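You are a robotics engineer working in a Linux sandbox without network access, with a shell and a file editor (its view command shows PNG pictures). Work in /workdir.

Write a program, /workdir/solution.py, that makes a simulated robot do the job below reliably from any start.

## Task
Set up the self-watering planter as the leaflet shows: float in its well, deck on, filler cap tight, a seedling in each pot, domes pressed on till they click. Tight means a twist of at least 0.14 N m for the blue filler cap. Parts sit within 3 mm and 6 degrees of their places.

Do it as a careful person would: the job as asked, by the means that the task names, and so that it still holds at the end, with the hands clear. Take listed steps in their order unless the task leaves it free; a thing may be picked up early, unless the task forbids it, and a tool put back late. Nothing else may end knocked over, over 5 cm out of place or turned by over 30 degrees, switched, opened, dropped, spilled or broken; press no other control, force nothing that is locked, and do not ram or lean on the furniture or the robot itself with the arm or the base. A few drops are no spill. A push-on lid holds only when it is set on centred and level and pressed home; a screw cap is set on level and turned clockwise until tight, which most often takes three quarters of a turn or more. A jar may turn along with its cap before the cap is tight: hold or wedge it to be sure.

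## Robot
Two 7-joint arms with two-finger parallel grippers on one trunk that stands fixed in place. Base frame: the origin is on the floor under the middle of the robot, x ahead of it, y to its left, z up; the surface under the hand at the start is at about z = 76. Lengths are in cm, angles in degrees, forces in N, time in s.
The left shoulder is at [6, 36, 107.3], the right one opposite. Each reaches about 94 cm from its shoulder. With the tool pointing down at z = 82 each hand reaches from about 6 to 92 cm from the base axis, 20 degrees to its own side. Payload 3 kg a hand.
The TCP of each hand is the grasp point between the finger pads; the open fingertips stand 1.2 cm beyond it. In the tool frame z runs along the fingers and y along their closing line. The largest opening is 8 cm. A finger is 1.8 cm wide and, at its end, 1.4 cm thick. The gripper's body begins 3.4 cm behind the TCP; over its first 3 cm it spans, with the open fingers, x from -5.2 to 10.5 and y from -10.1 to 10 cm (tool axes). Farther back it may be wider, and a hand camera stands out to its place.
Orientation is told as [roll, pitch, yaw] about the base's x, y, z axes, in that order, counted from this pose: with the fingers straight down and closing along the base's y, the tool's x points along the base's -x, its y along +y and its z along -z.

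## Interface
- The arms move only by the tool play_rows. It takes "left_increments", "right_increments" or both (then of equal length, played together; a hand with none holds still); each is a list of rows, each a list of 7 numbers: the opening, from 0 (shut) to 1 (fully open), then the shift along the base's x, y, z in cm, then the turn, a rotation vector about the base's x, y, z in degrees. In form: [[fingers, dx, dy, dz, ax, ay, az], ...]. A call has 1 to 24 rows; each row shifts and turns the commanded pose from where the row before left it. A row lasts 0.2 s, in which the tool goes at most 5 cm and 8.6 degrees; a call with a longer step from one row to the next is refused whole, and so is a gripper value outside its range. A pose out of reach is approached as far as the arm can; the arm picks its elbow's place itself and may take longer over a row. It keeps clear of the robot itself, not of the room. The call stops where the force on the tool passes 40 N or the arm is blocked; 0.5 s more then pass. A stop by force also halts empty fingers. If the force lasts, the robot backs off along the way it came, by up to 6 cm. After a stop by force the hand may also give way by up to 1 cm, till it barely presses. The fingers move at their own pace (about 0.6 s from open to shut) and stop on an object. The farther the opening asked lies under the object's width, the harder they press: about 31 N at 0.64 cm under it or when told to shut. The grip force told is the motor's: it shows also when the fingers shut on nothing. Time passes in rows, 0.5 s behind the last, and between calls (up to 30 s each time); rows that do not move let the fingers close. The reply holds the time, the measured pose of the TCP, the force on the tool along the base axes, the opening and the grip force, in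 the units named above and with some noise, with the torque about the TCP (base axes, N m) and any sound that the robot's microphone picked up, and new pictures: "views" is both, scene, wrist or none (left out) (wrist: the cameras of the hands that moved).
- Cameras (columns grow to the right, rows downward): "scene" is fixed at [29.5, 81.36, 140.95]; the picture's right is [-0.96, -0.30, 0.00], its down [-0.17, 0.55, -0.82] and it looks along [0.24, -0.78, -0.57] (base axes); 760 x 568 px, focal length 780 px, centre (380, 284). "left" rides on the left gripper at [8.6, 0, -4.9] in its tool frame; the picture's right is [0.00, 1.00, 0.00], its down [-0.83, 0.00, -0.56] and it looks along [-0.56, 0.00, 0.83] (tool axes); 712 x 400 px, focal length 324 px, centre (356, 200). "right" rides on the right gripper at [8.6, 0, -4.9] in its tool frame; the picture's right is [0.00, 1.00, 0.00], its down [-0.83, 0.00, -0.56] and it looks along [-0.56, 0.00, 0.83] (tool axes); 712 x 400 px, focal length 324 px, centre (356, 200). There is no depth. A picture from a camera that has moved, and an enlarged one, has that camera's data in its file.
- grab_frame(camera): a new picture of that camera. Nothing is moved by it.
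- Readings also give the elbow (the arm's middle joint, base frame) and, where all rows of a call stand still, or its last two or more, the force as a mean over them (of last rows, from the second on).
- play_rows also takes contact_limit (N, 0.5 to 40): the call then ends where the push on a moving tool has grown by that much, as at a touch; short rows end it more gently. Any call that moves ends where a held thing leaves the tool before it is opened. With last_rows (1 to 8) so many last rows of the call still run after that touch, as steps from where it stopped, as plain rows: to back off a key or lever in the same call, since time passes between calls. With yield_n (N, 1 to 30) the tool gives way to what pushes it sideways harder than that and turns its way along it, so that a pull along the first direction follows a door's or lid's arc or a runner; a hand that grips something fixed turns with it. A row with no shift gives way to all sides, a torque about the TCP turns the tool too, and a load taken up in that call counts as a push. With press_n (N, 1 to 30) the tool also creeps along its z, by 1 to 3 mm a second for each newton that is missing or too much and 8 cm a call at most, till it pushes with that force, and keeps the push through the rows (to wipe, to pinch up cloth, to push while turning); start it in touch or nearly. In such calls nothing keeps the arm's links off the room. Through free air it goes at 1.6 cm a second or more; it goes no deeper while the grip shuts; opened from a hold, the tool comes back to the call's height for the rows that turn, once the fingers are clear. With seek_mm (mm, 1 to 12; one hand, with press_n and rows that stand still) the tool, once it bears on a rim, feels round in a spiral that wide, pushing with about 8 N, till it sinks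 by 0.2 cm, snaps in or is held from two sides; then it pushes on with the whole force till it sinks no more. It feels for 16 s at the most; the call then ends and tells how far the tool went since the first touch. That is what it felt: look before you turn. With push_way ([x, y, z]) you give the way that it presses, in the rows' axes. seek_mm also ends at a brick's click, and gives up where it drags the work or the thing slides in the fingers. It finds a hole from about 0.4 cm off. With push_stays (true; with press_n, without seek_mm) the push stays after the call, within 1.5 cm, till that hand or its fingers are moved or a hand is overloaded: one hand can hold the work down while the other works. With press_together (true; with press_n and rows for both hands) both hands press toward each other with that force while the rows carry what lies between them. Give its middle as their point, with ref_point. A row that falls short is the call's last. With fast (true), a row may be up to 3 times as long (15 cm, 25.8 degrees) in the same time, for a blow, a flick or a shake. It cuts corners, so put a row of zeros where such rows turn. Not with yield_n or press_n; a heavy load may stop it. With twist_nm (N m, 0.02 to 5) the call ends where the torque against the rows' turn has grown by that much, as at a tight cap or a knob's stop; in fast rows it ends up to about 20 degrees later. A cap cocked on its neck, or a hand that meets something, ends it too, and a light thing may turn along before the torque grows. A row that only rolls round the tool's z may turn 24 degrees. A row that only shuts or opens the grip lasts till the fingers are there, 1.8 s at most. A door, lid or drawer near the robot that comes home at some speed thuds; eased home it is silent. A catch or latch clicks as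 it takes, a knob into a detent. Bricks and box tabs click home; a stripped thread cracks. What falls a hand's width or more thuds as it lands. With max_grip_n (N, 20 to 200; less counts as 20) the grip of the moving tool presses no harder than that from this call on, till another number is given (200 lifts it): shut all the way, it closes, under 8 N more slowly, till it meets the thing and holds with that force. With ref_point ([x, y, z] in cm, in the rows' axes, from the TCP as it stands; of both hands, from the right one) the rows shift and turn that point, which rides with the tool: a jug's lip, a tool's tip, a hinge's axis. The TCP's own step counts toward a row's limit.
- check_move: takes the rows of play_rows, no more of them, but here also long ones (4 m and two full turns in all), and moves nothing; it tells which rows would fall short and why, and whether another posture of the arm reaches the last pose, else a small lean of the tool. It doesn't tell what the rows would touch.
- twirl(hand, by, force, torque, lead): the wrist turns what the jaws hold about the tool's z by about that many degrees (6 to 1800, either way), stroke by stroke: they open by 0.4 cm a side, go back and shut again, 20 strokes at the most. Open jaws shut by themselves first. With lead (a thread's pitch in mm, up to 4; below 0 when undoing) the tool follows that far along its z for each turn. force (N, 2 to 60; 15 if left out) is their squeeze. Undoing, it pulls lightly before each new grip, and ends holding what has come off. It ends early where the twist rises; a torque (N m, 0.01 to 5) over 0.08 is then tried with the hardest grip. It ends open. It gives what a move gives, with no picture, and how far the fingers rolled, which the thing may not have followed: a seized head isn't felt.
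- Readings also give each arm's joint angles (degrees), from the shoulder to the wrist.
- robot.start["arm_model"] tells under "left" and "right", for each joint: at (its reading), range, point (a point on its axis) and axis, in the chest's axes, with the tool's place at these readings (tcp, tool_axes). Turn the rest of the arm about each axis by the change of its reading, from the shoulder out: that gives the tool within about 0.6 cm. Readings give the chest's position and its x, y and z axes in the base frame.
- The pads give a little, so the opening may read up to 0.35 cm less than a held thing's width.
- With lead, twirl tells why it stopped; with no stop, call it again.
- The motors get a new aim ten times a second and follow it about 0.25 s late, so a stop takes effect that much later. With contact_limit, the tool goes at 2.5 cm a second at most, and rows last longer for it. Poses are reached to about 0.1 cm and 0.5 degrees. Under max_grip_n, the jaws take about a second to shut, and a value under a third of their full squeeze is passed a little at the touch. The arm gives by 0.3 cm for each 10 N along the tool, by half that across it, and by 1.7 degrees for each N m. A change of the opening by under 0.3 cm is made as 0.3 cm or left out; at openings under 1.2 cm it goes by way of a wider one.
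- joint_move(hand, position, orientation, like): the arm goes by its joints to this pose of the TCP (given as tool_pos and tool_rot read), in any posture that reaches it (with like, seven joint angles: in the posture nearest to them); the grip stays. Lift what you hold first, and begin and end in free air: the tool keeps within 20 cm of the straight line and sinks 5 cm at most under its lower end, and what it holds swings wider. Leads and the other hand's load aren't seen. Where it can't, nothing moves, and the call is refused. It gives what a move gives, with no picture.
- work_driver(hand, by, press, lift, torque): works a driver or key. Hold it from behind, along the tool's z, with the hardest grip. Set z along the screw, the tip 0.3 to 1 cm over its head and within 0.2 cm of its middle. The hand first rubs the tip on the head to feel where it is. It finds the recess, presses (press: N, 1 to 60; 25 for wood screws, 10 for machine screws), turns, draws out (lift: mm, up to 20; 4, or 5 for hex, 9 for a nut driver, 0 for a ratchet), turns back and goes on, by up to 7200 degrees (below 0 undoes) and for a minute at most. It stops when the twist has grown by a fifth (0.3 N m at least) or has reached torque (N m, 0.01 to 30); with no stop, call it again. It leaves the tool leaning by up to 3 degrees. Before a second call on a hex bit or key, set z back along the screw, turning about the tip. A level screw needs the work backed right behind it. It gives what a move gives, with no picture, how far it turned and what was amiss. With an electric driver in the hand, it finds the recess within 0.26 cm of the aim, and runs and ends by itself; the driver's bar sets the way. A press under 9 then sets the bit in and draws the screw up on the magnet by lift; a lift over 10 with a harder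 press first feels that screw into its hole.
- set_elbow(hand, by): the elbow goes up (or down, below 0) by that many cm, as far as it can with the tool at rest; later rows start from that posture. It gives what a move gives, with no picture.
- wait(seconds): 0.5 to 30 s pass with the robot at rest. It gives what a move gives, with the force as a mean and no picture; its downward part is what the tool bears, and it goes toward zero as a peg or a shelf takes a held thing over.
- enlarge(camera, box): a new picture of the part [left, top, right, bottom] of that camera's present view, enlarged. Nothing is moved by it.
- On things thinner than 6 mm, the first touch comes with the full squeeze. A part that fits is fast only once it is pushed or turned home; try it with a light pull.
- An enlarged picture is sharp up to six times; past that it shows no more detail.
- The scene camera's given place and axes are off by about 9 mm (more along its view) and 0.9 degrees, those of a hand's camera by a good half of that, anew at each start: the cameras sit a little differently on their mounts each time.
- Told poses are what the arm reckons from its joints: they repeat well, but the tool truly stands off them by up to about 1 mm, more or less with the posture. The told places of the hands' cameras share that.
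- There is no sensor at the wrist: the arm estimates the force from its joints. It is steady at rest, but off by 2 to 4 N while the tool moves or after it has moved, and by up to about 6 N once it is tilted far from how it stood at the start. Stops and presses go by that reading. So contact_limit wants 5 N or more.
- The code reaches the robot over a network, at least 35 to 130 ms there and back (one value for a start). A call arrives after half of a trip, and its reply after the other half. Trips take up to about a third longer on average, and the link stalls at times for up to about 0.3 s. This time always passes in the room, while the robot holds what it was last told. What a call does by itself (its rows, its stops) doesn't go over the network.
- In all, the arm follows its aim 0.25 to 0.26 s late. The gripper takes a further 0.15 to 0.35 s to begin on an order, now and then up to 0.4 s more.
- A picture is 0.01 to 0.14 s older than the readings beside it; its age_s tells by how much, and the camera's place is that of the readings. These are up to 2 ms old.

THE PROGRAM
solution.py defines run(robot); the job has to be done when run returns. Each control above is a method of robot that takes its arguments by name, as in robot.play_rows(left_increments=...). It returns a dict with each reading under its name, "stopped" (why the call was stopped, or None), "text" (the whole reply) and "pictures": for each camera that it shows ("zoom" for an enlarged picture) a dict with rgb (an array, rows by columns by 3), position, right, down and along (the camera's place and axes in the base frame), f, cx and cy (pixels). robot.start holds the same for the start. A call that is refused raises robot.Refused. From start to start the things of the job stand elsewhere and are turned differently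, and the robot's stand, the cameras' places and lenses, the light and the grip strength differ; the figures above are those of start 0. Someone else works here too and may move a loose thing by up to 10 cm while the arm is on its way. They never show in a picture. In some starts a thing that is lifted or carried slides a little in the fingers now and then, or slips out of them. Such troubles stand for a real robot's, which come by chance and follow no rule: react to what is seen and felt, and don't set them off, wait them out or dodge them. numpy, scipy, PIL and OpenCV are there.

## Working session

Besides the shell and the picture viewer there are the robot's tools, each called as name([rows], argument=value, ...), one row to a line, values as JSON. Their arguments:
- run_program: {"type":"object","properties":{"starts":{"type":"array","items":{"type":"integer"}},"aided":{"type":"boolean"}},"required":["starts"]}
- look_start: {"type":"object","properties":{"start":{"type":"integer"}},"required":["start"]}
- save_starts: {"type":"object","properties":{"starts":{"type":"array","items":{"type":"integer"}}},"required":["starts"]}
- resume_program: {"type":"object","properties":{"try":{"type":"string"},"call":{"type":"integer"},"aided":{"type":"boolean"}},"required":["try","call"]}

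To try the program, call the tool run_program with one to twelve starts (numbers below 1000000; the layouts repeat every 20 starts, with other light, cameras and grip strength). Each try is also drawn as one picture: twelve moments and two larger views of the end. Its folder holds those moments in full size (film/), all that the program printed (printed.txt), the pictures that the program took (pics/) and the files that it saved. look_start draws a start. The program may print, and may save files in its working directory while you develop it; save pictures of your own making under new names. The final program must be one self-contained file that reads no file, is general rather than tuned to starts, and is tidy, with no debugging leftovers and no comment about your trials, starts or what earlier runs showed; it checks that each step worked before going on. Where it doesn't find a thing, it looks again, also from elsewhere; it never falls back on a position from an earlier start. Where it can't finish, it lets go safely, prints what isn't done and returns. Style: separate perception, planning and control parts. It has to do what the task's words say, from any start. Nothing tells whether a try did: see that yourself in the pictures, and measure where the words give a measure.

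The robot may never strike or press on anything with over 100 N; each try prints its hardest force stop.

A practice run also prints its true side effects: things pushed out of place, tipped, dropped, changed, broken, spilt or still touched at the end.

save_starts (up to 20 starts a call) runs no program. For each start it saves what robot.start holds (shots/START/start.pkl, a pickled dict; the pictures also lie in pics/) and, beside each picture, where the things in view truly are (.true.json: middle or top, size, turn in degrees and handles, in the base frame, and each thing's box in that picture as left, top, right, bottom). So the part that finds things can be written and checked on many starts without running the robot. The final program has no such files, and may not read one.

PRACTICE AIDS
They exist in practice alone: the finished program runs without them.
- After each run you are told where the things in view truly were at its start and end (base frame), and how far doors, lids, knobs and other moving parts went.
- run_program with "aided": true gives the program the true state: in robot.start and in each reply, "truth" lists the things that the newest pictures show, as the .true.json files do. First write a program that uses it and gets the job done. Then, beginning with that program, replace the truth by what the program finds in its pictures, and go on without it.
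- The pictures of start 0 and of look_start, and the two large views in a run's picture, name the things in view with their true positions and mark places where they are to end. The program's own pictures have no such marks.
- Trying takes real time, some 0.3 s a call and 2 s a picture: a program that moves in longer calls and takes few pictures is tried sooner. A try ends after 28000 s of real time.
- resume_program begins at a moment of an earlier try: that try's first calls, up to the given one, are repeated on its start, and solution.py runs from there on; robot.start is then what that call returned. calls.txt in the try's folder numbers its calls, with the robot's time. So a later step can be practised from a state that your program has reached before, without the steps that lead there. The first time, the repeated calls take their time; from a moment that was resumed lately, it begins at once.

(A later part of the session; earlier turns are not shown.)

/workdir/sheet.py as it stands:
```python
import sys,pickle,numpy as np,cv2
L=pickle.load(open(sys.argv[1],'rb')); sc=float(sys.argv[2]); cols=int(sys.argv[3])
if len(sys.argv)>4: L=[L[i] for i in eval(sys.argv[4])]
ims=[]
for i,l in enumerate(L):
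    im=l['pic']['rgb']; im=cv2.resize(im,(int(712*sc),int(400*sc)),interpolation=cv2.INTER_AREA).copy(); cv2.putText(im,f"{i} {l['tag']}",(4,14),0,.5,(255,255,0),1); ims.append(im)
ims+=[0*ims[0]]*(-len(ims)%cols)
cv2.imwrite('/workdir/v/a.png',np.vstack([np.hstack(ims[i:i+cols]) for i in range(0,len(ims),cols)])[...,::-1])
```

View /workdir/v/a.png

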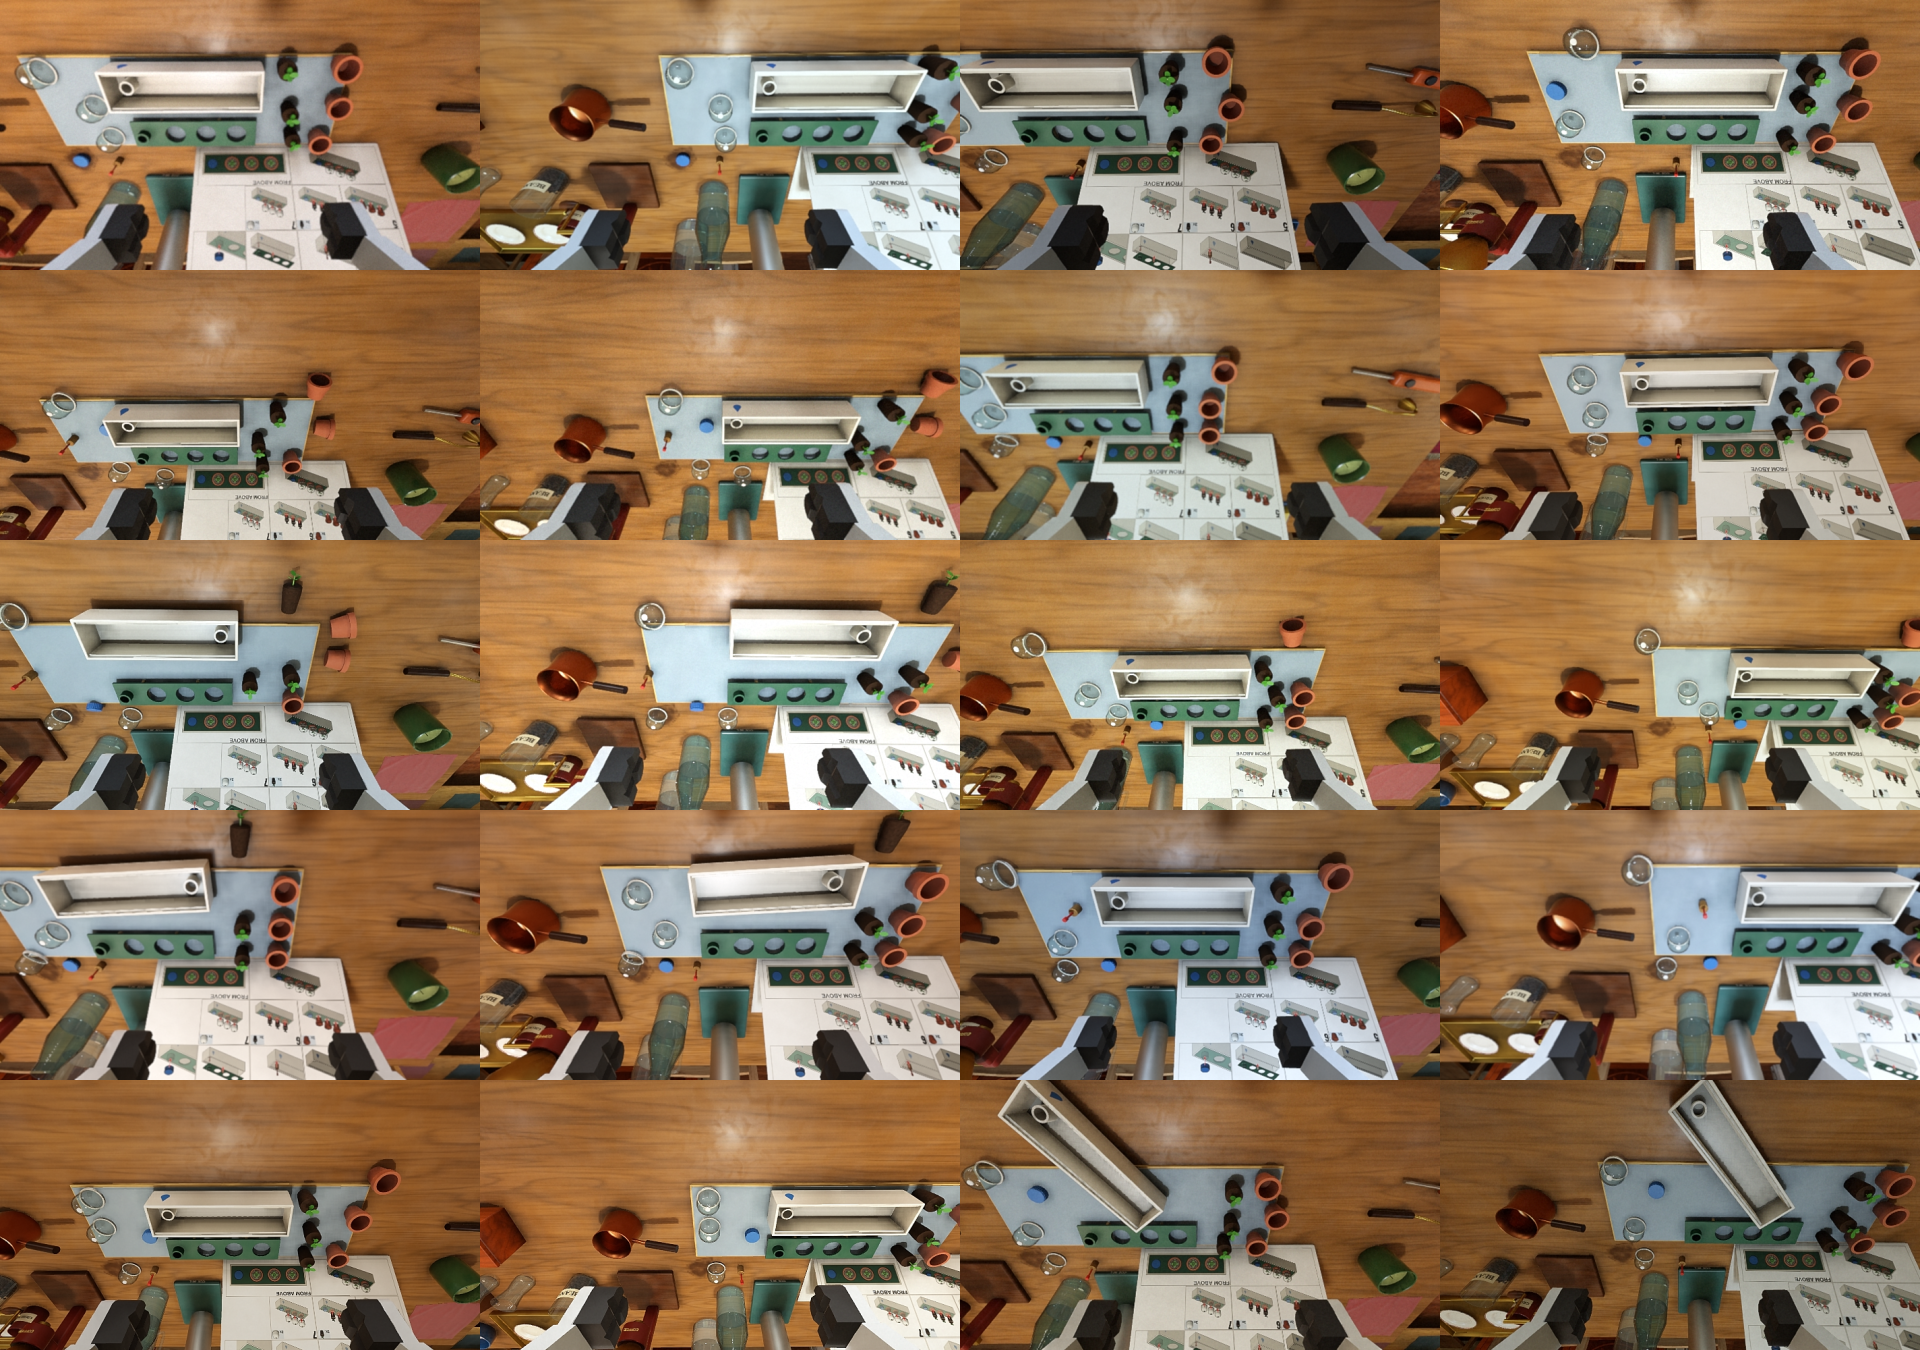

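run_program(starts=[10,11,12,13,14,15,17,18,19], aided=true)

```text
start 10: the program ran to its end; ended at 90 s after 88 calls; force stops 0; side effects: none; picture: runs/014_start10/film.png
truly, at the start (base frame, cm): white planter trough middle [66.3, -10.0, 80.0], turned -90.0 degrees; cork float middle [74.1, -39.5, 79.9], turned 2.0 degrees; green planter deck middle [77.3, -10.0, 79.3], turned -90.0 degrees; small clay pot middle [62.7, 18.4, 79.1], turned -127.0 degrees; basil seedling plug middle [62.8, 11.8, 80.4], turned -93.0 degrees; small clay pot middle [71.5, 16.2, 79.1], turned -90.0 degrees; basil seedling plug middle [73.4, 8.5, 80.4], turned -50.0 degrees; small clay pot middle [77.7, 19.1, 79.1], turned 12.0 degrees; basil seedling plug middle [78.7, 9.0, 80.4], turned -90.0 degrees; clear dome middle [65.3, -34.7, 79.4], turned 92.0 degrees; clear dome middle [86.9, -25.2, 78.3], turned -81.0 degrees; clear dome middle [74.2, -32.9, 79.4], turned 159.0 degrees; blue filler cap middle [67.0, -28.8, 77.8], turned -90.0 degrees; planter leaflet middle [91.4, 10.6, 89.3], turned -90.0 degrees; candle snuffer middle [72.7, 51.3, 78.2], turned -92.0 degrees; lighter trigger middle [66.6, 55.5, 78.8], slid to -0.0 (shut 0.0, open 0.3)
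truly, at the end (base frame, cm): white planter trough middle [66.3, -10.0, 80.0], turned -90.0 degrees; cork float middle [74.1, -39.5, 79.9], turned 2.0 degrees; green planter deck middle [77.3, -10.0, 79.3], turned -90.0 degrees; small clay pot middle [62.7, 18.4, 79.1], turned -127.0 degrees; basil seedling plug middle [62.8, 11.8, 80.4], turned -93.0 degrees; small clay pot middle [71.5, 16.2, 79.1], turned -90.0 degrees; basil seedling plug middle [73.4, 8.5, 80.4], turned -50.0 degrees; small clay pot middle [77.7, 19.1, 79.1], turned 12.0 degrees; basil seedling plug middle [78.7, 9.0, 80.4], turned -90.0 degrees; clear dome middle [65.3, -34.7, 79.4], turned 92.0 degrees; clear dome middle [86.9, -25.2, 78.3], turned -81.0 degrees; clear dome middle [74.2, -32.9, 79.4], turned 159.0 degrees; blue filler cap middle [67.0, -28.8, 77.8], turned -90.0 degrees; candle lighter middle [66.3, 54.1, 77.2], turned -100.0 degrees; coffee pot middle [72.0, -51.3, 80.5], turned 90.0 degrees
truly, parts that move: lighter trigger slides from 0 (shut) to 3 (open) mm: -0 at the start, -0 to -0 on the way, -0 at the end; coffee mill crank turns from 0 (shut) to 360 (open) degrees: 0 at the start, 0 to 0 on the way, 0 at the end

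start 11: the program ran to its end; ended at 96 s after 88 calls; force stops 0; side effects: none; picture: runs/014_start11/film.png
truly, at the start (base frame, cm): white planter trough middle [61.3, -5.0, 80.0], turned -90.0 degrees; cork float middle [75.0, -24.3, 79.9], turned -109.0 degrees; green planter deck middle [72.3, -5.0, 79.3], turned -90.0 degrees; small clay pot middle [58.0, 23.2, 79.1], turned 127.0 degrees; basil seedling plug middle [51.3, 13.7, 77.6], turned -110.0 degrees; small clay pot middle [66.8, 23.8, 79.1], turned 65.0 degrees; basil seedling plug middle [63.2, 12.8, 80.4], turned 64.0 degrees; small clay pot middle [73.7, 21.2, 79.1], turned -90.0 degrees; basil seedling plug middle [73.7, 14.0, 80.4], turned -90.0 degrees; clear dome middle [57.7, -35.7, 79.0], turned -93.0 degrees; clear dome middle [64.9, -25.2, 79.4], turned 88.0 degrees; clear dome middle [80.9, -28.6, 78.3], turned -67.0 degrees; blue filler cap middle [82.0, -22.2, 76.7], turned -84.0 degrees; potting work board middle [66.5, -5.0, 77.1], turned -90.0 degrees; coffee pot middle [67.0, -46.3, 80.5], turned 90.0 degrees; planter leaflet middle [86.4, 15.6, 89.3], turned -90.0 degrees
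truly, at the end (base frame, cm): white planter trough middle [61.3, -5.0, 80.0], turned -90.0 degrees; cork float middle [75.0, -24.3, 79.9], turned -109.0 degrees; green planter deck middle [72.3, -5.0, 79.3], turned -90.0 degrees; small clay pot middle [58.0, 23.2, 79.1], turned 127.0 degrees; basil seedling plug middle [51.3, 13.7, 77.6], turned -110.0 degrees; small clay pot middle [66.8, 23.8, 79.1], turned 65.0 degrees; basil seedling plug middle [63.2, 12.8, 80.4], turned 64.0 degrees; small clay pot middle [73.7, 21.2, 79.1], turned -90.0 degrees; basil seedling plug middle [73.7, 14.0, 80.4], turned -90.0 degrees; clear dome middle [57.7, -35.7, 79.0], turned -93.0 degrees; clear dome middle [64.9, -25.2, 79.4], turned 88.0 degrees; clear dome middle [80.9, -28.6, 78.3], turned -67.0 degrees; blue filler cap middle [82.0, -22.2, 76.7], turned -84.0 degrees; lighter trigger middle [61.5, 60.6, 78.8], slid to -0.0 (shut 0.0, open 0.3); coffee pot middle [67.0, -46.3, 80.5], turned 90.0 degrees; candle lighter middle [61.3, 59.1, 77.2], turned -100.0 degrees
truly, parts that move: lighter trigger slides from 0 (shut) to 3 (open) mm: -0 at the start, -0 to -0 on the way, -0 at the end; soda stand head slides from 0 (shut) to 150 (open) mm: 0 at the start, 0 to 0 on the way, 0 at the end; soda siphon stand gas button slides from 0 (shut) to 6 (open) mm: -0 at the start, -0 to -0 on the way, -0 at the end; coffee mill crank turns from 0 (shut) to 360 (open) degrees: 0 at the start, 0 to 0 on the way, 0 at the end

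start 12: the program ran to its end; ended at 94 s after 88 calls; force stops 0; side effects: none; picture: runs/014_start12/film.png
truly, at the start (base frame, cm): white planter trough middle [63.1, 4.9, 80.0], turned -107.0 degrees; cork float middle [79.9, -27.0, 78.8], turned 103.0 degrees; green planter deck middle [77.3, 5.0, 79.3], turned -90.0 degrees; small clay pot middle [62.5, 32.5, 79.1], turned -124.0 degrees; basil seedling plug middle [64.3, 24.0, 80.4], turned -90.0 degrees; small clay pot middle [74.1, 38.9, 78.0], turned -18.0 degrees; basil seedling plug middle [71.5, 24.0, 80.4], turned -90.0 degrees; small clay pot middle [78.7, 31.2, 79.1], turned -90.0 degrees; basil seedling plug middle [76.9, 21.8, 80.4], turned -3.0 degrees; clear dome middle [61.8, -16.9, 79.4], turned -47.0 degrees; clear dome middle [87.7, -24.0, 78.3], turned 133.0 degrees; clear dome middle [84.9, -14.5, 78.3], turned -29.0 degrees; blue filler cap middle [70.6, -13.5, 77.8], turned 55.0 degrees; coffee pot middle [72.0, -36.3, 80.5], turned 90.0 degrees; soda stand head middle [98.0, -3.0, 114.5], slid to 0.0 (shut 0.0, open 15.0); soda siphon stand gas button middle [98.0, -3.0, 117.0], slid to -0.0 (shut 0.0, open 0.6)
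truly, at the end (base frame, cm): white planter trough middle [63.1, 4.9, 80.0], turned -107.0 degrees; cork float middle [79.9, -27.0, 78.8], turned 103.0 degrees; green planter deck middle [77.3, 5.0, 79.3], turned -90.0 degrees; small clay pot middle [62.5, 32.5, 79.1], turned -124.0 degrees; basil seedling plug middle [64.3, 24.0, 80.4], turned -90.0 degrees; small clay pot middle [74.1, 38.9, 78.0], turned -18.0 degrees; basil seedling plug middle [71.5, 24.0, 80.4], turned -90.0 degrees; small clay pot middle [78.7, 31.2, 79.1], turned -90.0 degrees; basil seedling plug middle [76.9, 21.8, 80.4], turned -3.0 degrees; clear dome middle [61.8, -16.9, 79.4], turned -47.0 degrees; clear dome middle [87.7, -24.0, 78.3], turned 133.0 degrees; clear dome middle [84.9, -14.5, 78.3], turned -29.0 degrees; blue filler cap middle [70.6, -13.5, 77.8], turned 55.0 degrees
truly, parts that move: soda stand head slides from 0 (shut) to 150 (open) mm: 0 at the start, 0 to 0 on the way, 0 at the end; soda siphon stand gas button slides from 0 (shut) to 6 (open) mm: -0 at the start, -0 to -0 on the way, -0 at the end; coffee mill crank turns from 0 (shut) to 360 (open) degrees: 0 at the start, 0 to 0 on the way, 0 at the end

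start 13: the program ran to its end; ended at 90 s after 88 calls; force stops 0; side effects: none; picture: runs/014_start13/film.png
truly, at the start (base frame, cm): white planter trough middle [53.6, -12.0, 80.0], turned -93.0 degrees; cork float middle [78.6, -34.3, 78.8], turned -114.0 degrees; green planter deck middle [67.3, -10.0, 79.3], turned -90.0 degrees; small clay pot middle [47.3, 16.0, 78.0], turned 89.0 degrees; basil seedling plug middle [46.5, 3.9, 77.6], turned -80.0 degrees; small clay pot middle [62.1, 19.3, 79.1], turned 71.0 degrees; basil seedling plug middle [62.1, 10.4, 80.4], turned 46.0 degrees; small clay pot middle [68.7, 16.2, 79.1], turned -90.0 degrees; basil seedling plug middle [68.7, 9.0, 80.4], turned -90.0 degrees; clear dome middle [51.6, -37.3, 79.4], turned -145.0 degrees; clear dome middle [77.1, -39.9, 78.3], turned 11.0 degrees; clear dome middle [65.0, -36.9, 79.4], turned 172.0 degrees; blue filler cap middle [74.1, -22.0, 76.7], turned 97.0 degrees; planter leaflet middle [81.4, 10.6, 89.3], turned -90.0 degrees; coffee pot middle [62.0, -51.3, 80.5], turned 90.0 degrees; potting work board middle [61.5, -10.0, 77.1], turned -90.0 degrees
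truly, at the end (base frame, cm): white planter trough middle [53.6, -12.0, 80.0], turned -93.0 degrees; cork float middle [78.6, -34.3, 78.8], turned -114.0 degrees; green planter deck middle [67.3, -10.0, 79.3], turned -90.0 degrees; small clay pot middle [47.3, 16.0, 78.0], turned 89.0 degrees; basil seedling plug middle [46.5, 3.9, 77.6], turned -80.0 degrees; small clay pot middle [62.1, 19.3, 79.1], turned 71.0 degrees; basil seedling plug middle [62.1, 10.4, 80.4], turned 46.0 degrees; small clay pot middle [68.7, 16.2, 79.1], turned -90.0 degrees; basil seedling plug middle [68.7, 9.0, 80.4], turned -90.0 degrees; clear dome middle [51.6, -37.3, 79.4], turned -145.0 degrees; clear dome middle [77.1, -39.9, 78.3], turned 11.0 degrees; clear dome middle [65.0, -36.9, 79.4], turned 172.0 degrees; blue filler cap middle [74.1, -22.0, 76.7], turned 97.0 degrees; lighter trigger middle [56.5, 55.6, 78.8], slid to -0.0 (shut 0.0, open 0.3); candle lighter middle [56.3, 54.1, 77.2], turned -100.0 degrees; coffee pot middle [62.0, -51.3, 80.5], turned 90.0 degrees
truly, parts that move: lighter trigger slides from 0 (shut) to 3 (open) mm: -0 at the start, -0 to -0 on the way, -0 at the end; coffee mill crank turns from 0 (shut) to 360 (open) degrees: 0 at the start, 0 to 0 on the way, 0 at the end

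start 14: the program ran to its end; ended at 91 s after 88 calls; force stops 0; side effects: none; picture: runs/014_start14/film.png
truly, at the start (base frame, cm): white planter trough middle [45.4, -5.7, 79.9], turned 119.0 degrees; cork float middle [64.2, -24.4, 79.9], turned 86.0 degrees; green planter deck middle [62.3, -5.0, 79.3], turned -90.0 degrees; small clay pot middle [50.0, 28.7, 78.0], turned -4.0 degrees; basil seedling plug middle [41.0, 15.5, 77.6], turned 90.0 degrees; small clay pot middle [56.5, 21.2, 79.1], turned -90.0 degrees; basil seedling plug middle [51.7, 14.0, 80.4], turned 111.0 degrees; small clay pot middle [63.7, 21.2, 79.1], turned -90.0 degrees; basil seedling plug middle [63.7, 14.0, 80.4], turned -90.0 degrees; clear dome middle [46.6, -26.0, 79.4], turned -33.0 degrees; clear dome middle [56.5, -31.2, 79.4], turned -90.0 degrees; clear dome middle [71.6, -34.8, 78.3], turned -83.0 degrees; blue filler cap middle [56.6, -24.2, 77.8], turned -71.0 degrees; soda stand head middle [83.0, -13.0, 114.5], slid to 0.0 (shut 0.0, open 15.0); soda siphon stand gas button middle [83.0, -13.0, 117.0], slid to -0.0 (shut 0.0, open 0.6); coffee pot middle [57.0, -46.3, 80.5], turned 90.0 degrees
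truly, at the end (base frame, cm): white planter trough middle [45.4, -5.7, 79.9], turned 119.0 degrees; cork float middle [64.2, -24.4, 79.9], turned 86.0 degrees; green planter deck middle [62.3, -5.0, 79.3], turned -90.0 degrees; small clay pot middle [50.0, 28.7, 78.0], turned -4.0 degrees; basil seedling plug middle [41.0, 15.5, 77.6], turned 90.0 degrees; small clay pot middle [56.5, 21.2, 79.1], turned -90.0 degrees; basil seedling plug middle [51.7, 14.0, 80.4], turned 111.0 degrees; small clay pot middle [63.7, 21.2, 79.1], turned -90.0 degrees; basil seedling plug middle [63.7, 14.0, 80.4], turned -90.0 degrees; clear dome middle [46.6, -26.0, 79.4], turned -33.0 degrees; clear dome middle [56.5, -31.2, 79.4], turned -90.0 degrees; clear dome middle [71.6, -34.8, 78.3], turned -83.0 degrees; blue filler cap middle [56.6, -24.2, 77.8], turned -71.0 degrees; coffee pot middle [57.0, -46.3, 80.5], turned 90.0 degrees; lighter trigger middle [51.5, 60.6, 78.8], slid to -0.0 (shut 0.0, open 0.3); candle snuffer middle [57.7, 56.3, 78.2], turned -92.0 degrees
truly, parts that move: soda stand head slides from 0 (shut) to 150 (open) mm: 0 at the start, 0 to 0 on the way, 0 at the end; soda siphon stand gas button slides from 0 (shut) to 6 (open) mm: -0 at the start, -0 to -0 on the way, -0 at the end; lighter trigger slides from 0 (shut) to 3 (open) mm: -0 at the start, -0 to -0 on the way, -0 at the end; coffee mill crank turns from 0 (shut) to 360 (open) degrees: 0 at the start, 0 to 0 on the way, 0 at the end

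start 15: the program ran to its end; ended at 96 s after 88 calls; force stops 0; side effects: none; picture: runs/014_start15/film.png
truly, at the start (base frame, cm): white planter trough middle [61.3, -10.0, 80.0], turned -90.0 degrees; cork float middle [81.6, -29.2, 78.8], turned 88.0 degrees; green planter deck middle [72.3, -10.0, 79.3], turned -90.0 degrees; small clay pot middle [56.9, 17.2, 79.1], turned 52.0 degrees; basil seedling plug middle [51.4, 5.9, 77.6], turned -89.0 degrees; small clay pot middle [66.5, 16.2, 79.1], turned -90.0 degrees; basil seedling plug middle [66.5, 9.0, 80.4], turned -90.0 degrees; small clay pot middle [73.7, 16.2, 79.1], turned -90.0 degrees; basil seedling plug middle [73.7, 9.0, 80.4], turned -90.0 degrees; clear dome middle [49.4, -30.6, 78.3], turned 16.0 degrees; clear dome middle [64.1, -37.6, 79.4], turned -52.0 degrees; clear dome middle [78.9, -34.5, 78.3], turned -98.0 degrees; blue filler cap middle [80.3, -23.5, 76.7], turned -154.0 degrees; planter leaflet middle [86.4, 10.6, 89.3], turned -90.0 degrees; potting work board middle [66.5, -10.0, 77.1], turned -90.0 degrees; coffee pot middle [67.0, -51.3, 80.5], turned 90.0 degrees
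truly, at the end (base frame, cm): white planter trough middle [61.3, -10.0, 80.0], turned -90.0 degrees; cork float middle [81.6, -29.2, 78.8], turned 88.0 degrees; green planter deck middle [72.3, -10.0, 79.3], turned -90.0 degrees; small clay pot middle [56.9, 17.2, 79.1], turned 52.0 degrees; basil seedling plug middle [51.4, 5.9, 77.6], turned -89.0 degrees; small clay pot middle [66.5, 16.2, 79.1], turned -90.0 degrees; basil seedling plug middle [66.5, 9.0, 80.4], turned -90.0 degrees; small clay pot middle [73.7, 16.2, 79.1], turned -90.0 degrees; basil seedling plug middle [73.7, 9.0, 80.4], turned -90.0 degrees; clear dome middle [49.4, -30.6, 78.3], turned 16.0 degrees; clear dome middle [64.1, -37.6, 79.4], turned -52.0 degrees; clear dome middle [78.9, -34.5, 78.3], turned -98.0 degrees; blue filler cap middle [80.3, -23.5, 76.7], turned -154.0 degrees; lighter trigger middle [61.5, 55.6, 78.8], slid to -0.0 (shut 0.0, open 0.3); candle lighter middle [61.3, 54.1, 77.2], turned -100.0 degrees; coffee pot middle [67.0, -51.3, 80.5], turned 90.0 degrees
truly, parts that move: soda stand head slides from 0 (shut) to 150 (open) mm: 0 at the start, 0 to 0 on the way, 0 at the end; coffee mill crank turns from 0 (shut) to 360 (open) degrees: 0 at the start, 0 to 0 on the way, 0 at the end; lighter trigger slides from 0 (shut) to 3 (open) mm: -0 at the start, -0 to -0 on the way, -0 at the end

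start 17: the program ran to its end; ended at 90 s after 88 calls; force stops 0; side effects: none; picture: runs/014_start17/film.png
truly, at the start (base frame, cm): white planter trough middle [51.3, 0.0, 80.0], turned -90.0 degrees; cork float middle [73.6, -2.7, 78.8], turned 111.0 degrees; green planter deck middle [62.3, 0.0, 79.3], turned -90.0 degrees; small clay pot middle [43.2, 30.7, 78.0], turned 70.0 degrees; basil seedling plug middle [50.5, 19.9, 80.4], turned -96.0 degrees; small clay pot middle [56.8, 28.4, 79.1], turned 33.0 degrees; basil seedling plug middle [56.5, 19.0, 80.4], turned -90.0 degrees; small clay pot middle [63.7, 26.2, 79.1], turned -90.0 degrees; basil seedling plug middle [63.7, 19.0, 80.4], turned -90.0 degrees; clear dome middle [49.3, -26.2, 79.4], turned -90.0 degrees; clear dome middle [66.4, -32.5, 78.3], turned -177.0 degrees; clear dome middle [68.5, -21.2, 78.9], turned -132.0 degrees; blue filler cap middle [59.3, -26.5, 77.8], turned 101.0 degrees; soda stand head middle [83.0, -8.0, 114.5], slid to 0.0 (shut 0.0, open 15.0); soda bottle middle [82.0, -21.0, 85.7], turned 90.0 degrees; soda siphon stand middle [86.3, -8.0, 98.0], turned -90.0 degrees
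truly, at the end (base frame, cm): white planter trough middle [51.3, 0.0, 80.0], turned -90.0 degrees; cork float middle [73.6, -2.7, 78.8], turned 111.0 degrees; green planter deck middle [62.3, 0.0, 79.3], turned -90.0 degrees; small clay pot middle [43.2, 30.7, 78.0], turned 70.0 degrees; basil seedling plug middle [50.5, 19.9, 80.4], turned -96.0 degrees; small clay pot middle [56.8, 28.4, 79.1], turned 33.0 degrees; basil seedling plug middle [56.5, 19.0, 80.4], turned -90.0 degrees; small clay pot middle [63.7, 26.2, 79.1], turned -90.0 degrees; basil seedling plug middle [63.7, 19.0, 80.4], turned -90.0 degrees; clear dome middle [49.3, -26.2, 79.4], turned -90.0 degrees; clear dome middle [66.4, -32.5, 78.3], turned -177.0 degrees; clear dome middle [68.5, -21.2, 78.9], turned -132.0 degrees; blue filler cap middle [59.3, -26.5, 77.8], turned 101.0 degrees; coffee pot middle [57.0, -41.3, 80.5], turned 90.0 degrees; candle snuffer middle [57.7, 61.3, 78.2], turned -92.0 degrees; candle lighter middle [51.3, 64.1, 77.2], turned -100.0 degrees
truly, parts that move: soda stand head slides from 0 (shut) to 150 (open) mm: 0 at the start, 0 to 0 on the way, 0 at the end; coffee mill crank turns from 0 (shut) to 360 (open) degrees: 0 at the start, 0 to 0 on the way, 0 at the end

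start 18: the program ran to its end; ended at 91 s after 88 calls; force stops 0; side effects: none; picture: runs/014_start18/film.png
truly, at the start (base frame, cm): white planter trough middle [66.3, 0.0, 80.0], turned -90.0 degrees; cork float middle [83.2, -31.1, 78.8], turned 111.0 degrees; green planter deck middle [77.3, 0.0, 79.3], turned -90.0 degrees; small clay pot middle [63.8, 29.6, 79.1], turned -168.0 degrees; basil seedling plug middle [56.9, 21.9, 77.6], turned -89.0 degrees; small clay pot middle [72.8, 25.9, 79.1], turned -91.0 degrees; basil seedling plug middle [71.5, 19.0, 80.4], turned -90.0 degrees; small clay pot middle [78.7, 26.2, 79.1], turned -90.0 degrees; basil seedling plug middle [78.7, 19.0, 80.4], turned -90.0 degrees; clear dome middle [65.1, -21.0, 79.4], turned -5.0 degrees; clear dome middle [74.0, -19.7, 79.4], turned 94.0 degrees; clear dome middle [83.3, -23.9, 79.0], turned -148.0 degrees; blue filler cap middle [86.0, -17.8, 76.7], turned 176.0 degrees; coffee pot middle [72.0, -41.3, 80.5], turned 90.0 degrees; potting work board middle [71.5, 0.0, 77.1], turned -90.0 degrees; planter leaflet middle [91.4, 20.6, 89.3], turned -90.0 degrees
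truly, at the end (base frame, cm): white planter trough middle [66.3, 0.0, 80.0], turned -90.0 degrees; cork float middle [83.2, -31.1, 78.8], turned 111.0 degrees; green planter deck middle [77.3, 0.0, 79.3], turned -90.0 degrees; small clay pot middle [63.8, 29.6, 79.1], turned -168.0 degrees; basil seedling plug middle [56.9, 21.9, 77.6], turned -89.0 degrees; small clay pot middle [72.8, 25.9, 79.1], turned -91.0 degrees; basil seedling plug middle [71.5, 19.0, 80.4], turned -90.0 degrees; small clay pot middle [78.7, 26.2, 79.1], turned -90.0 degrees; basil seedling plug middle [78.7, 19.0, 80.4], turned -90.0 degrees; clear dome middle [65.1, -21.0, 79.4], turned -5.0 degrees; clear dome middle [74.0, -19.7, 79.4], turned 94.0 degrees; clear dome middle [83.3, -23.9, 79.0], turned -148.0 degrees; blue filler cap middle [86.0, -17.8, 76.7], turned 176.0 degrees; lighter trigger middle [66.5, 65.6, 78.8], slid to -0.0 (shut 0.0, open 0.3); coffee pot middle [72.0, -41.3, 80.5], turned 90.0 degrees
truly, parts that move: lighter trigger slides from 0 (shut) to 3 (open) mm: -0 at the start, -0 to -0 on the way, -0 at the end; soda stand head slides from 0 (shut) to 150 (open) mm: 0 at the start, 0 to 0 on the way, 0 at the end; soda siphon stand gas button slides from 0 (shut) to 6 (open) mm: -0 at the start, -0 to -0 on the way, -0 at the end; coffee mill crank turns from 0 (shut) to 360 (open) degrees: 0 at the start, 0 to 0 on the way, 0 at the end

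start 19: the program ran to its end; ended at 94 s after 88 calls; force stops 0; side effects: none; picture: runs/014_start19/film.png
truly, at the start (base frame, cm): white planter trough middle [64.6, 3.3, 80.0], turned 86.0 degrees; cork float middle [80.2, -10.9, 79.9], turned 28.0 degrees; green planter deck middle [77.3, 10.0, 79.3], turned -90.0 degrees; small clay pot middle [69.8, 22.6, 79.1], turned -104.0 degrees; basil seedling plug middle [63.0, 28.1, 80.4], turned -146.0 degrees; small clay pot middle [71.5, 36.2, 79.1], turned -90.0 degrees; basil seedling plug middle [64.1, 46.1, 77.6], turned 178.0 degrees; small clay pot middle [78.7, 36.2, 79.1], turned -90.0 degrees; basil seedling plug middle [70.3, 29.2, 80.4], turned 45.0 degrees; clear dome middle [64.3, -16.2, 79.4], turned -90.0 degrees; clear dome middle [71.5, -16.2, 79.4], turned -90.0 degrees; clear dome middle [86.9, -12.3, 78.3], turned 175.0 degrees; blue filler cap middle [85.3, -2.9, 76.7], turned 62.0 degrees; coffee pot middle [72.0, -31.3, 80.5], turned 90.0 degrees; potting work board middle [71.5, 10.0, 77.1], turned -90.0 degrees; soda bottle middle [97.0, -11.0, 85.7], turned 90.0 degrees
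truly, at the end (base frame, cm): white planter trough middle [64.6, 3.3, 80.0], turned 86.0 degrees; cork float middle [80.2, -10.9, 79.9], turned 28.0 degrees; green planter deck middle [77.3, 10.0, 79.3], turned -90.0 degrees; small clay pot middle [69.8, 22.6, 79.1], turned -104.0 degrees; basil seedling plug middle [63.0, 28.1, 80.4], turned -146.0 degrees; small clay pot middle [71.5, 36.2, 79.1], turned -90.0 degrees; basil seedling plug middle [64.1, 46.1, 77.6], turned 178.0 degrees; small clay pot middle [78.7, 36.2, 79.1], turned -90.0 degrees; basil seedling plug middle [70.3, 29.2, 80.4], turned 45.0 degrees; clear dome middle [64.3, -16.2, 79.4], turned -90.0 degrees; clear dome middle [71.5, -16.2, 79.4], turned -90.0 degrees; clear dome middle [86.9, -12.3, 78.3], turned 175.0 degrees; blue filler cap middle [85.3, -2.9, 76.7], turned 62.0 degrees
truly, parts that move: coffee mill crank turns from 0 (shut) to 360 (open) degrees: 0 at the start, 0 to 0 on the way, 0 at the end
```

```bash
cd /workdir && ls runs | tail -25 && python - <<'E'
import pickle,glob
L=pickle.load(open('/workdir/runs/014_start15/log.pkl','rb'))
print(len(L),[l['tag'][:3] for l in L])
print(L[0]['pic'].keys())
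import json
for t in L[0]['truth']:
    if any(k in t['name'] for k in ('dome','trough','leaflet','board','soda')): print(t)
E
```

```text
007_start8
008_start8
009_start8
010_start8
011_start18
012_start16
013_start0
013_start1
013_start2
013_start3
013_start4
013_start5
013_start6
013_start7
013_start8
013_start9
014_start10
014_start11
014_start12
014_start13
014_start14
014_start15
014_start17
014_start18
014_start19
46 ['fir', 'sur', 'cal', 'sur', 'cal', 'sur', 'cal', 'sur', 'cal', 'sur', 'sur', 'sur', 'pot', 'pot', 'plu', 'plu', 'pot', 'pot', 'plu', 'plu', 'pot', 'pot', 'plu', 'plu', 'fir', 'sur', 'cal', 'sur', 'cal', 'sur', 'cal', 'sur', 'cal', 'sur', 'sur', 'sur', 'flo', 'flo', 'dom', 'dom', 'dom', 'dom', 'dom', 'dom', 'cap', 'cap']
dict_keys(['position', 'right', 'down', 'along', 'f', 'cx', 'cy', 'age_s', 'rgb'])
{'name': 'white planter trough', 'centre': [61.3, -10.0, 80.0], 'size': [27.0, 7.4, 5.8], 'yaw': -90.0, 'tilt': 0, 'foot_top_z': [77.1, 82.9]}
{'name': 'clear dome', 'centre': [49.4, -30.6, 78.3], 'size': [4.8, 4.5, 4.7], 'yaw': 16.0, 'tilt': 150, 'foot_top_z': [74.8, 81.8]}
{'name': 'clear dome', 'centre': [64.1, -37.6, 79.4], 'size': [4.8, 4.5, 4.7], 'yaw': -52.0, 'tilt': 0, 'foot_top_z': [77.1, 81.8]}
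{'name': 'clear dome', 'centre': [78.9, -34.5, 78.3], 'size': [4.8, 4.5, 4.7], 'yaw': -98.0, 'tilt': 0, 'foot_top_z': [76.0, 80.7]}
```

```bash
cd /workdir && python sheet.py runs/014_start15/log.pkl 0.66 4 "[i for i in range(24,47)]"
```

```text
Traceback (most recent call last):
  File "/workdir/sheet.py", line 3, in <module>
    if len(sys.argv)>4: L=[L[i] for i in eval(sys.argv[4])]
                           ~^^^
IndexError: list index out of range
```

View /workdir/v/a.png

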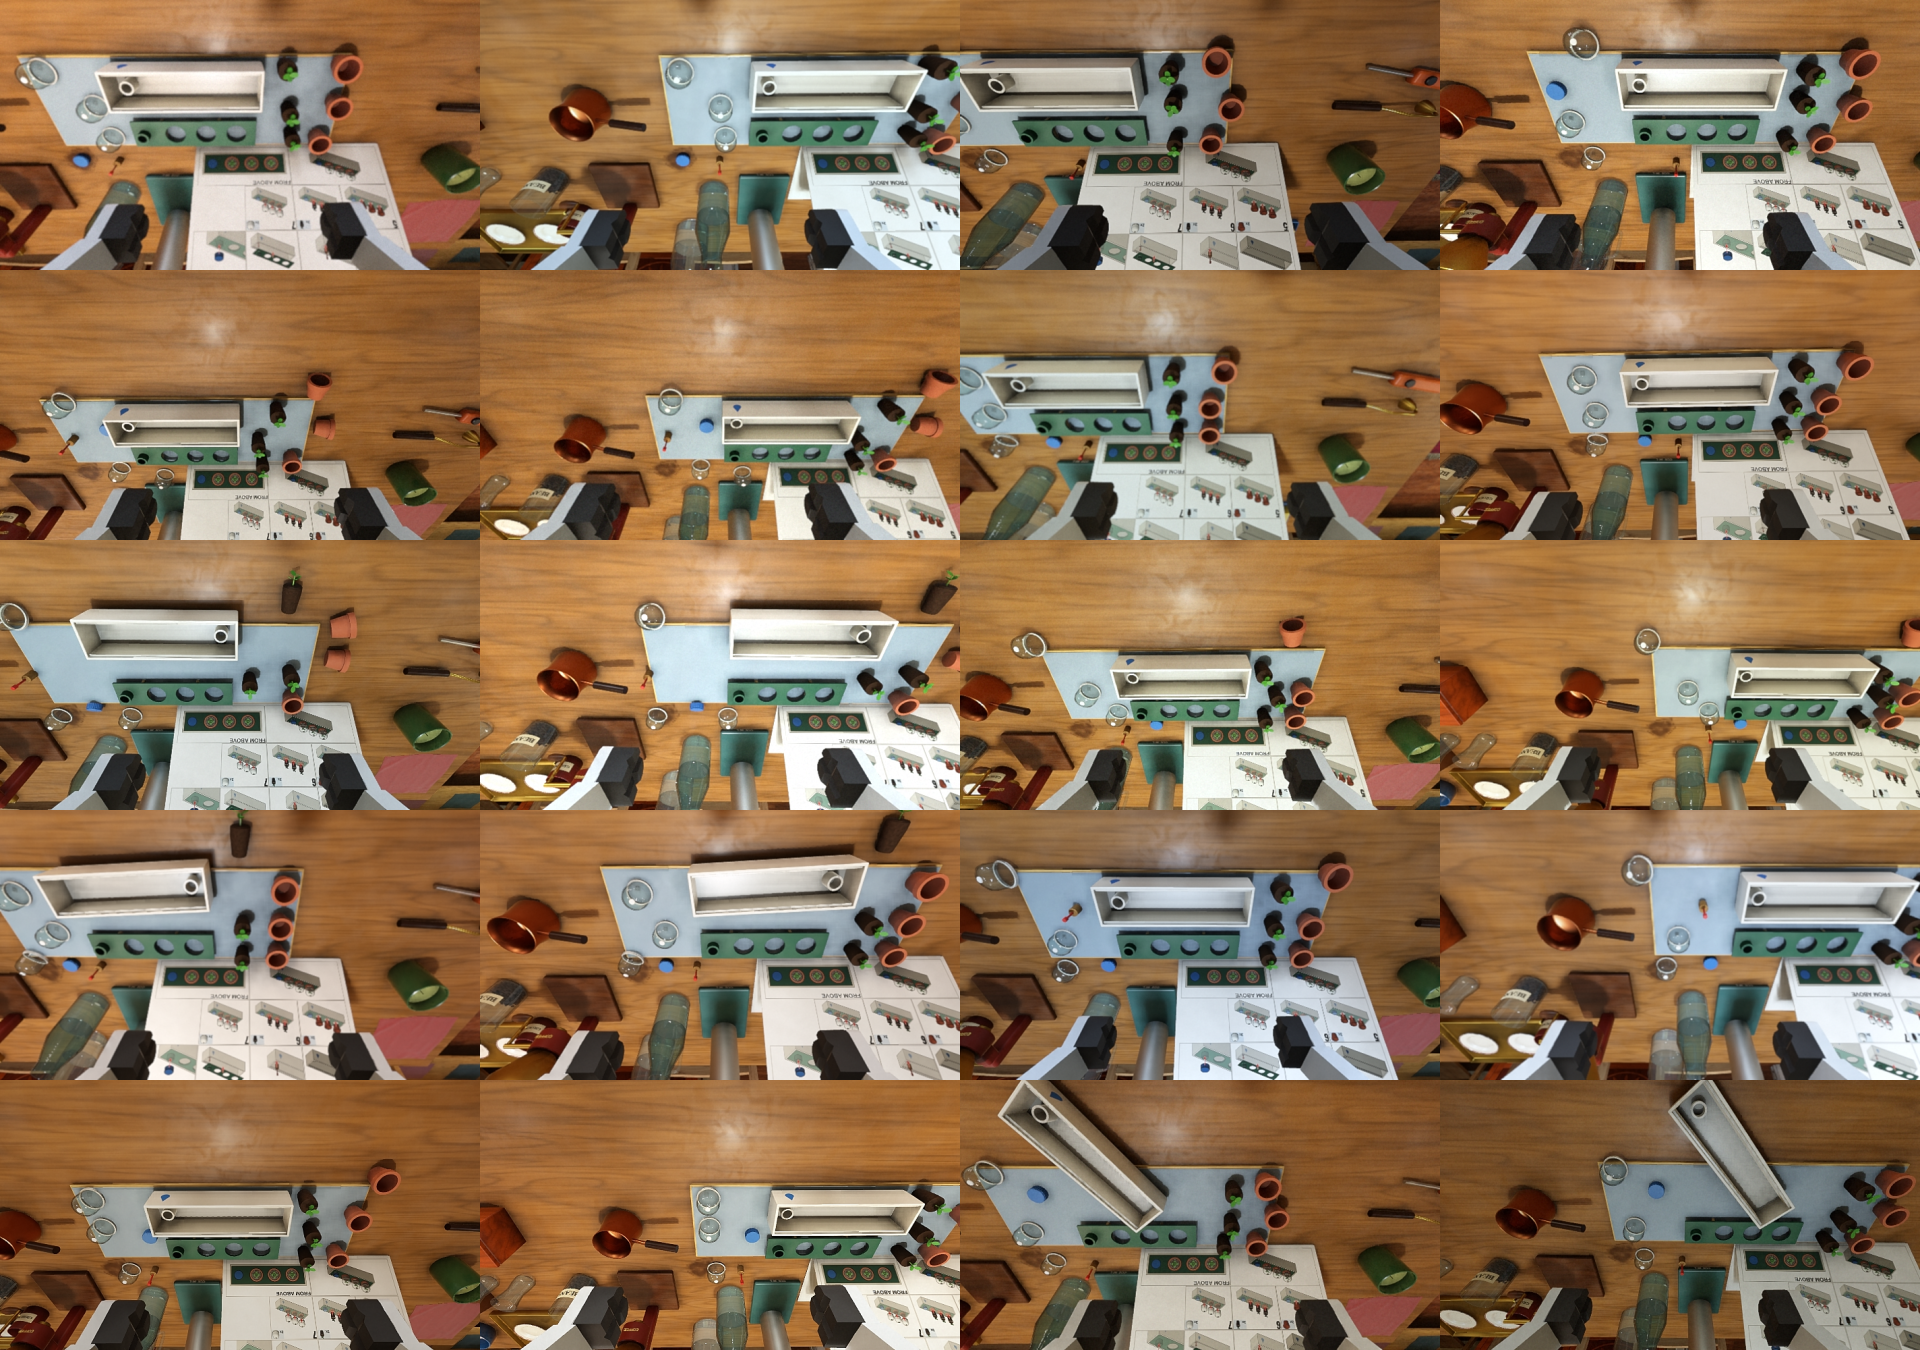

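```bash
cd /workdir && python sheet.py runs/014_start15/log.pkl 0.66 4 "[i for i in range(22,46)]"
```

```text
(no output)
```

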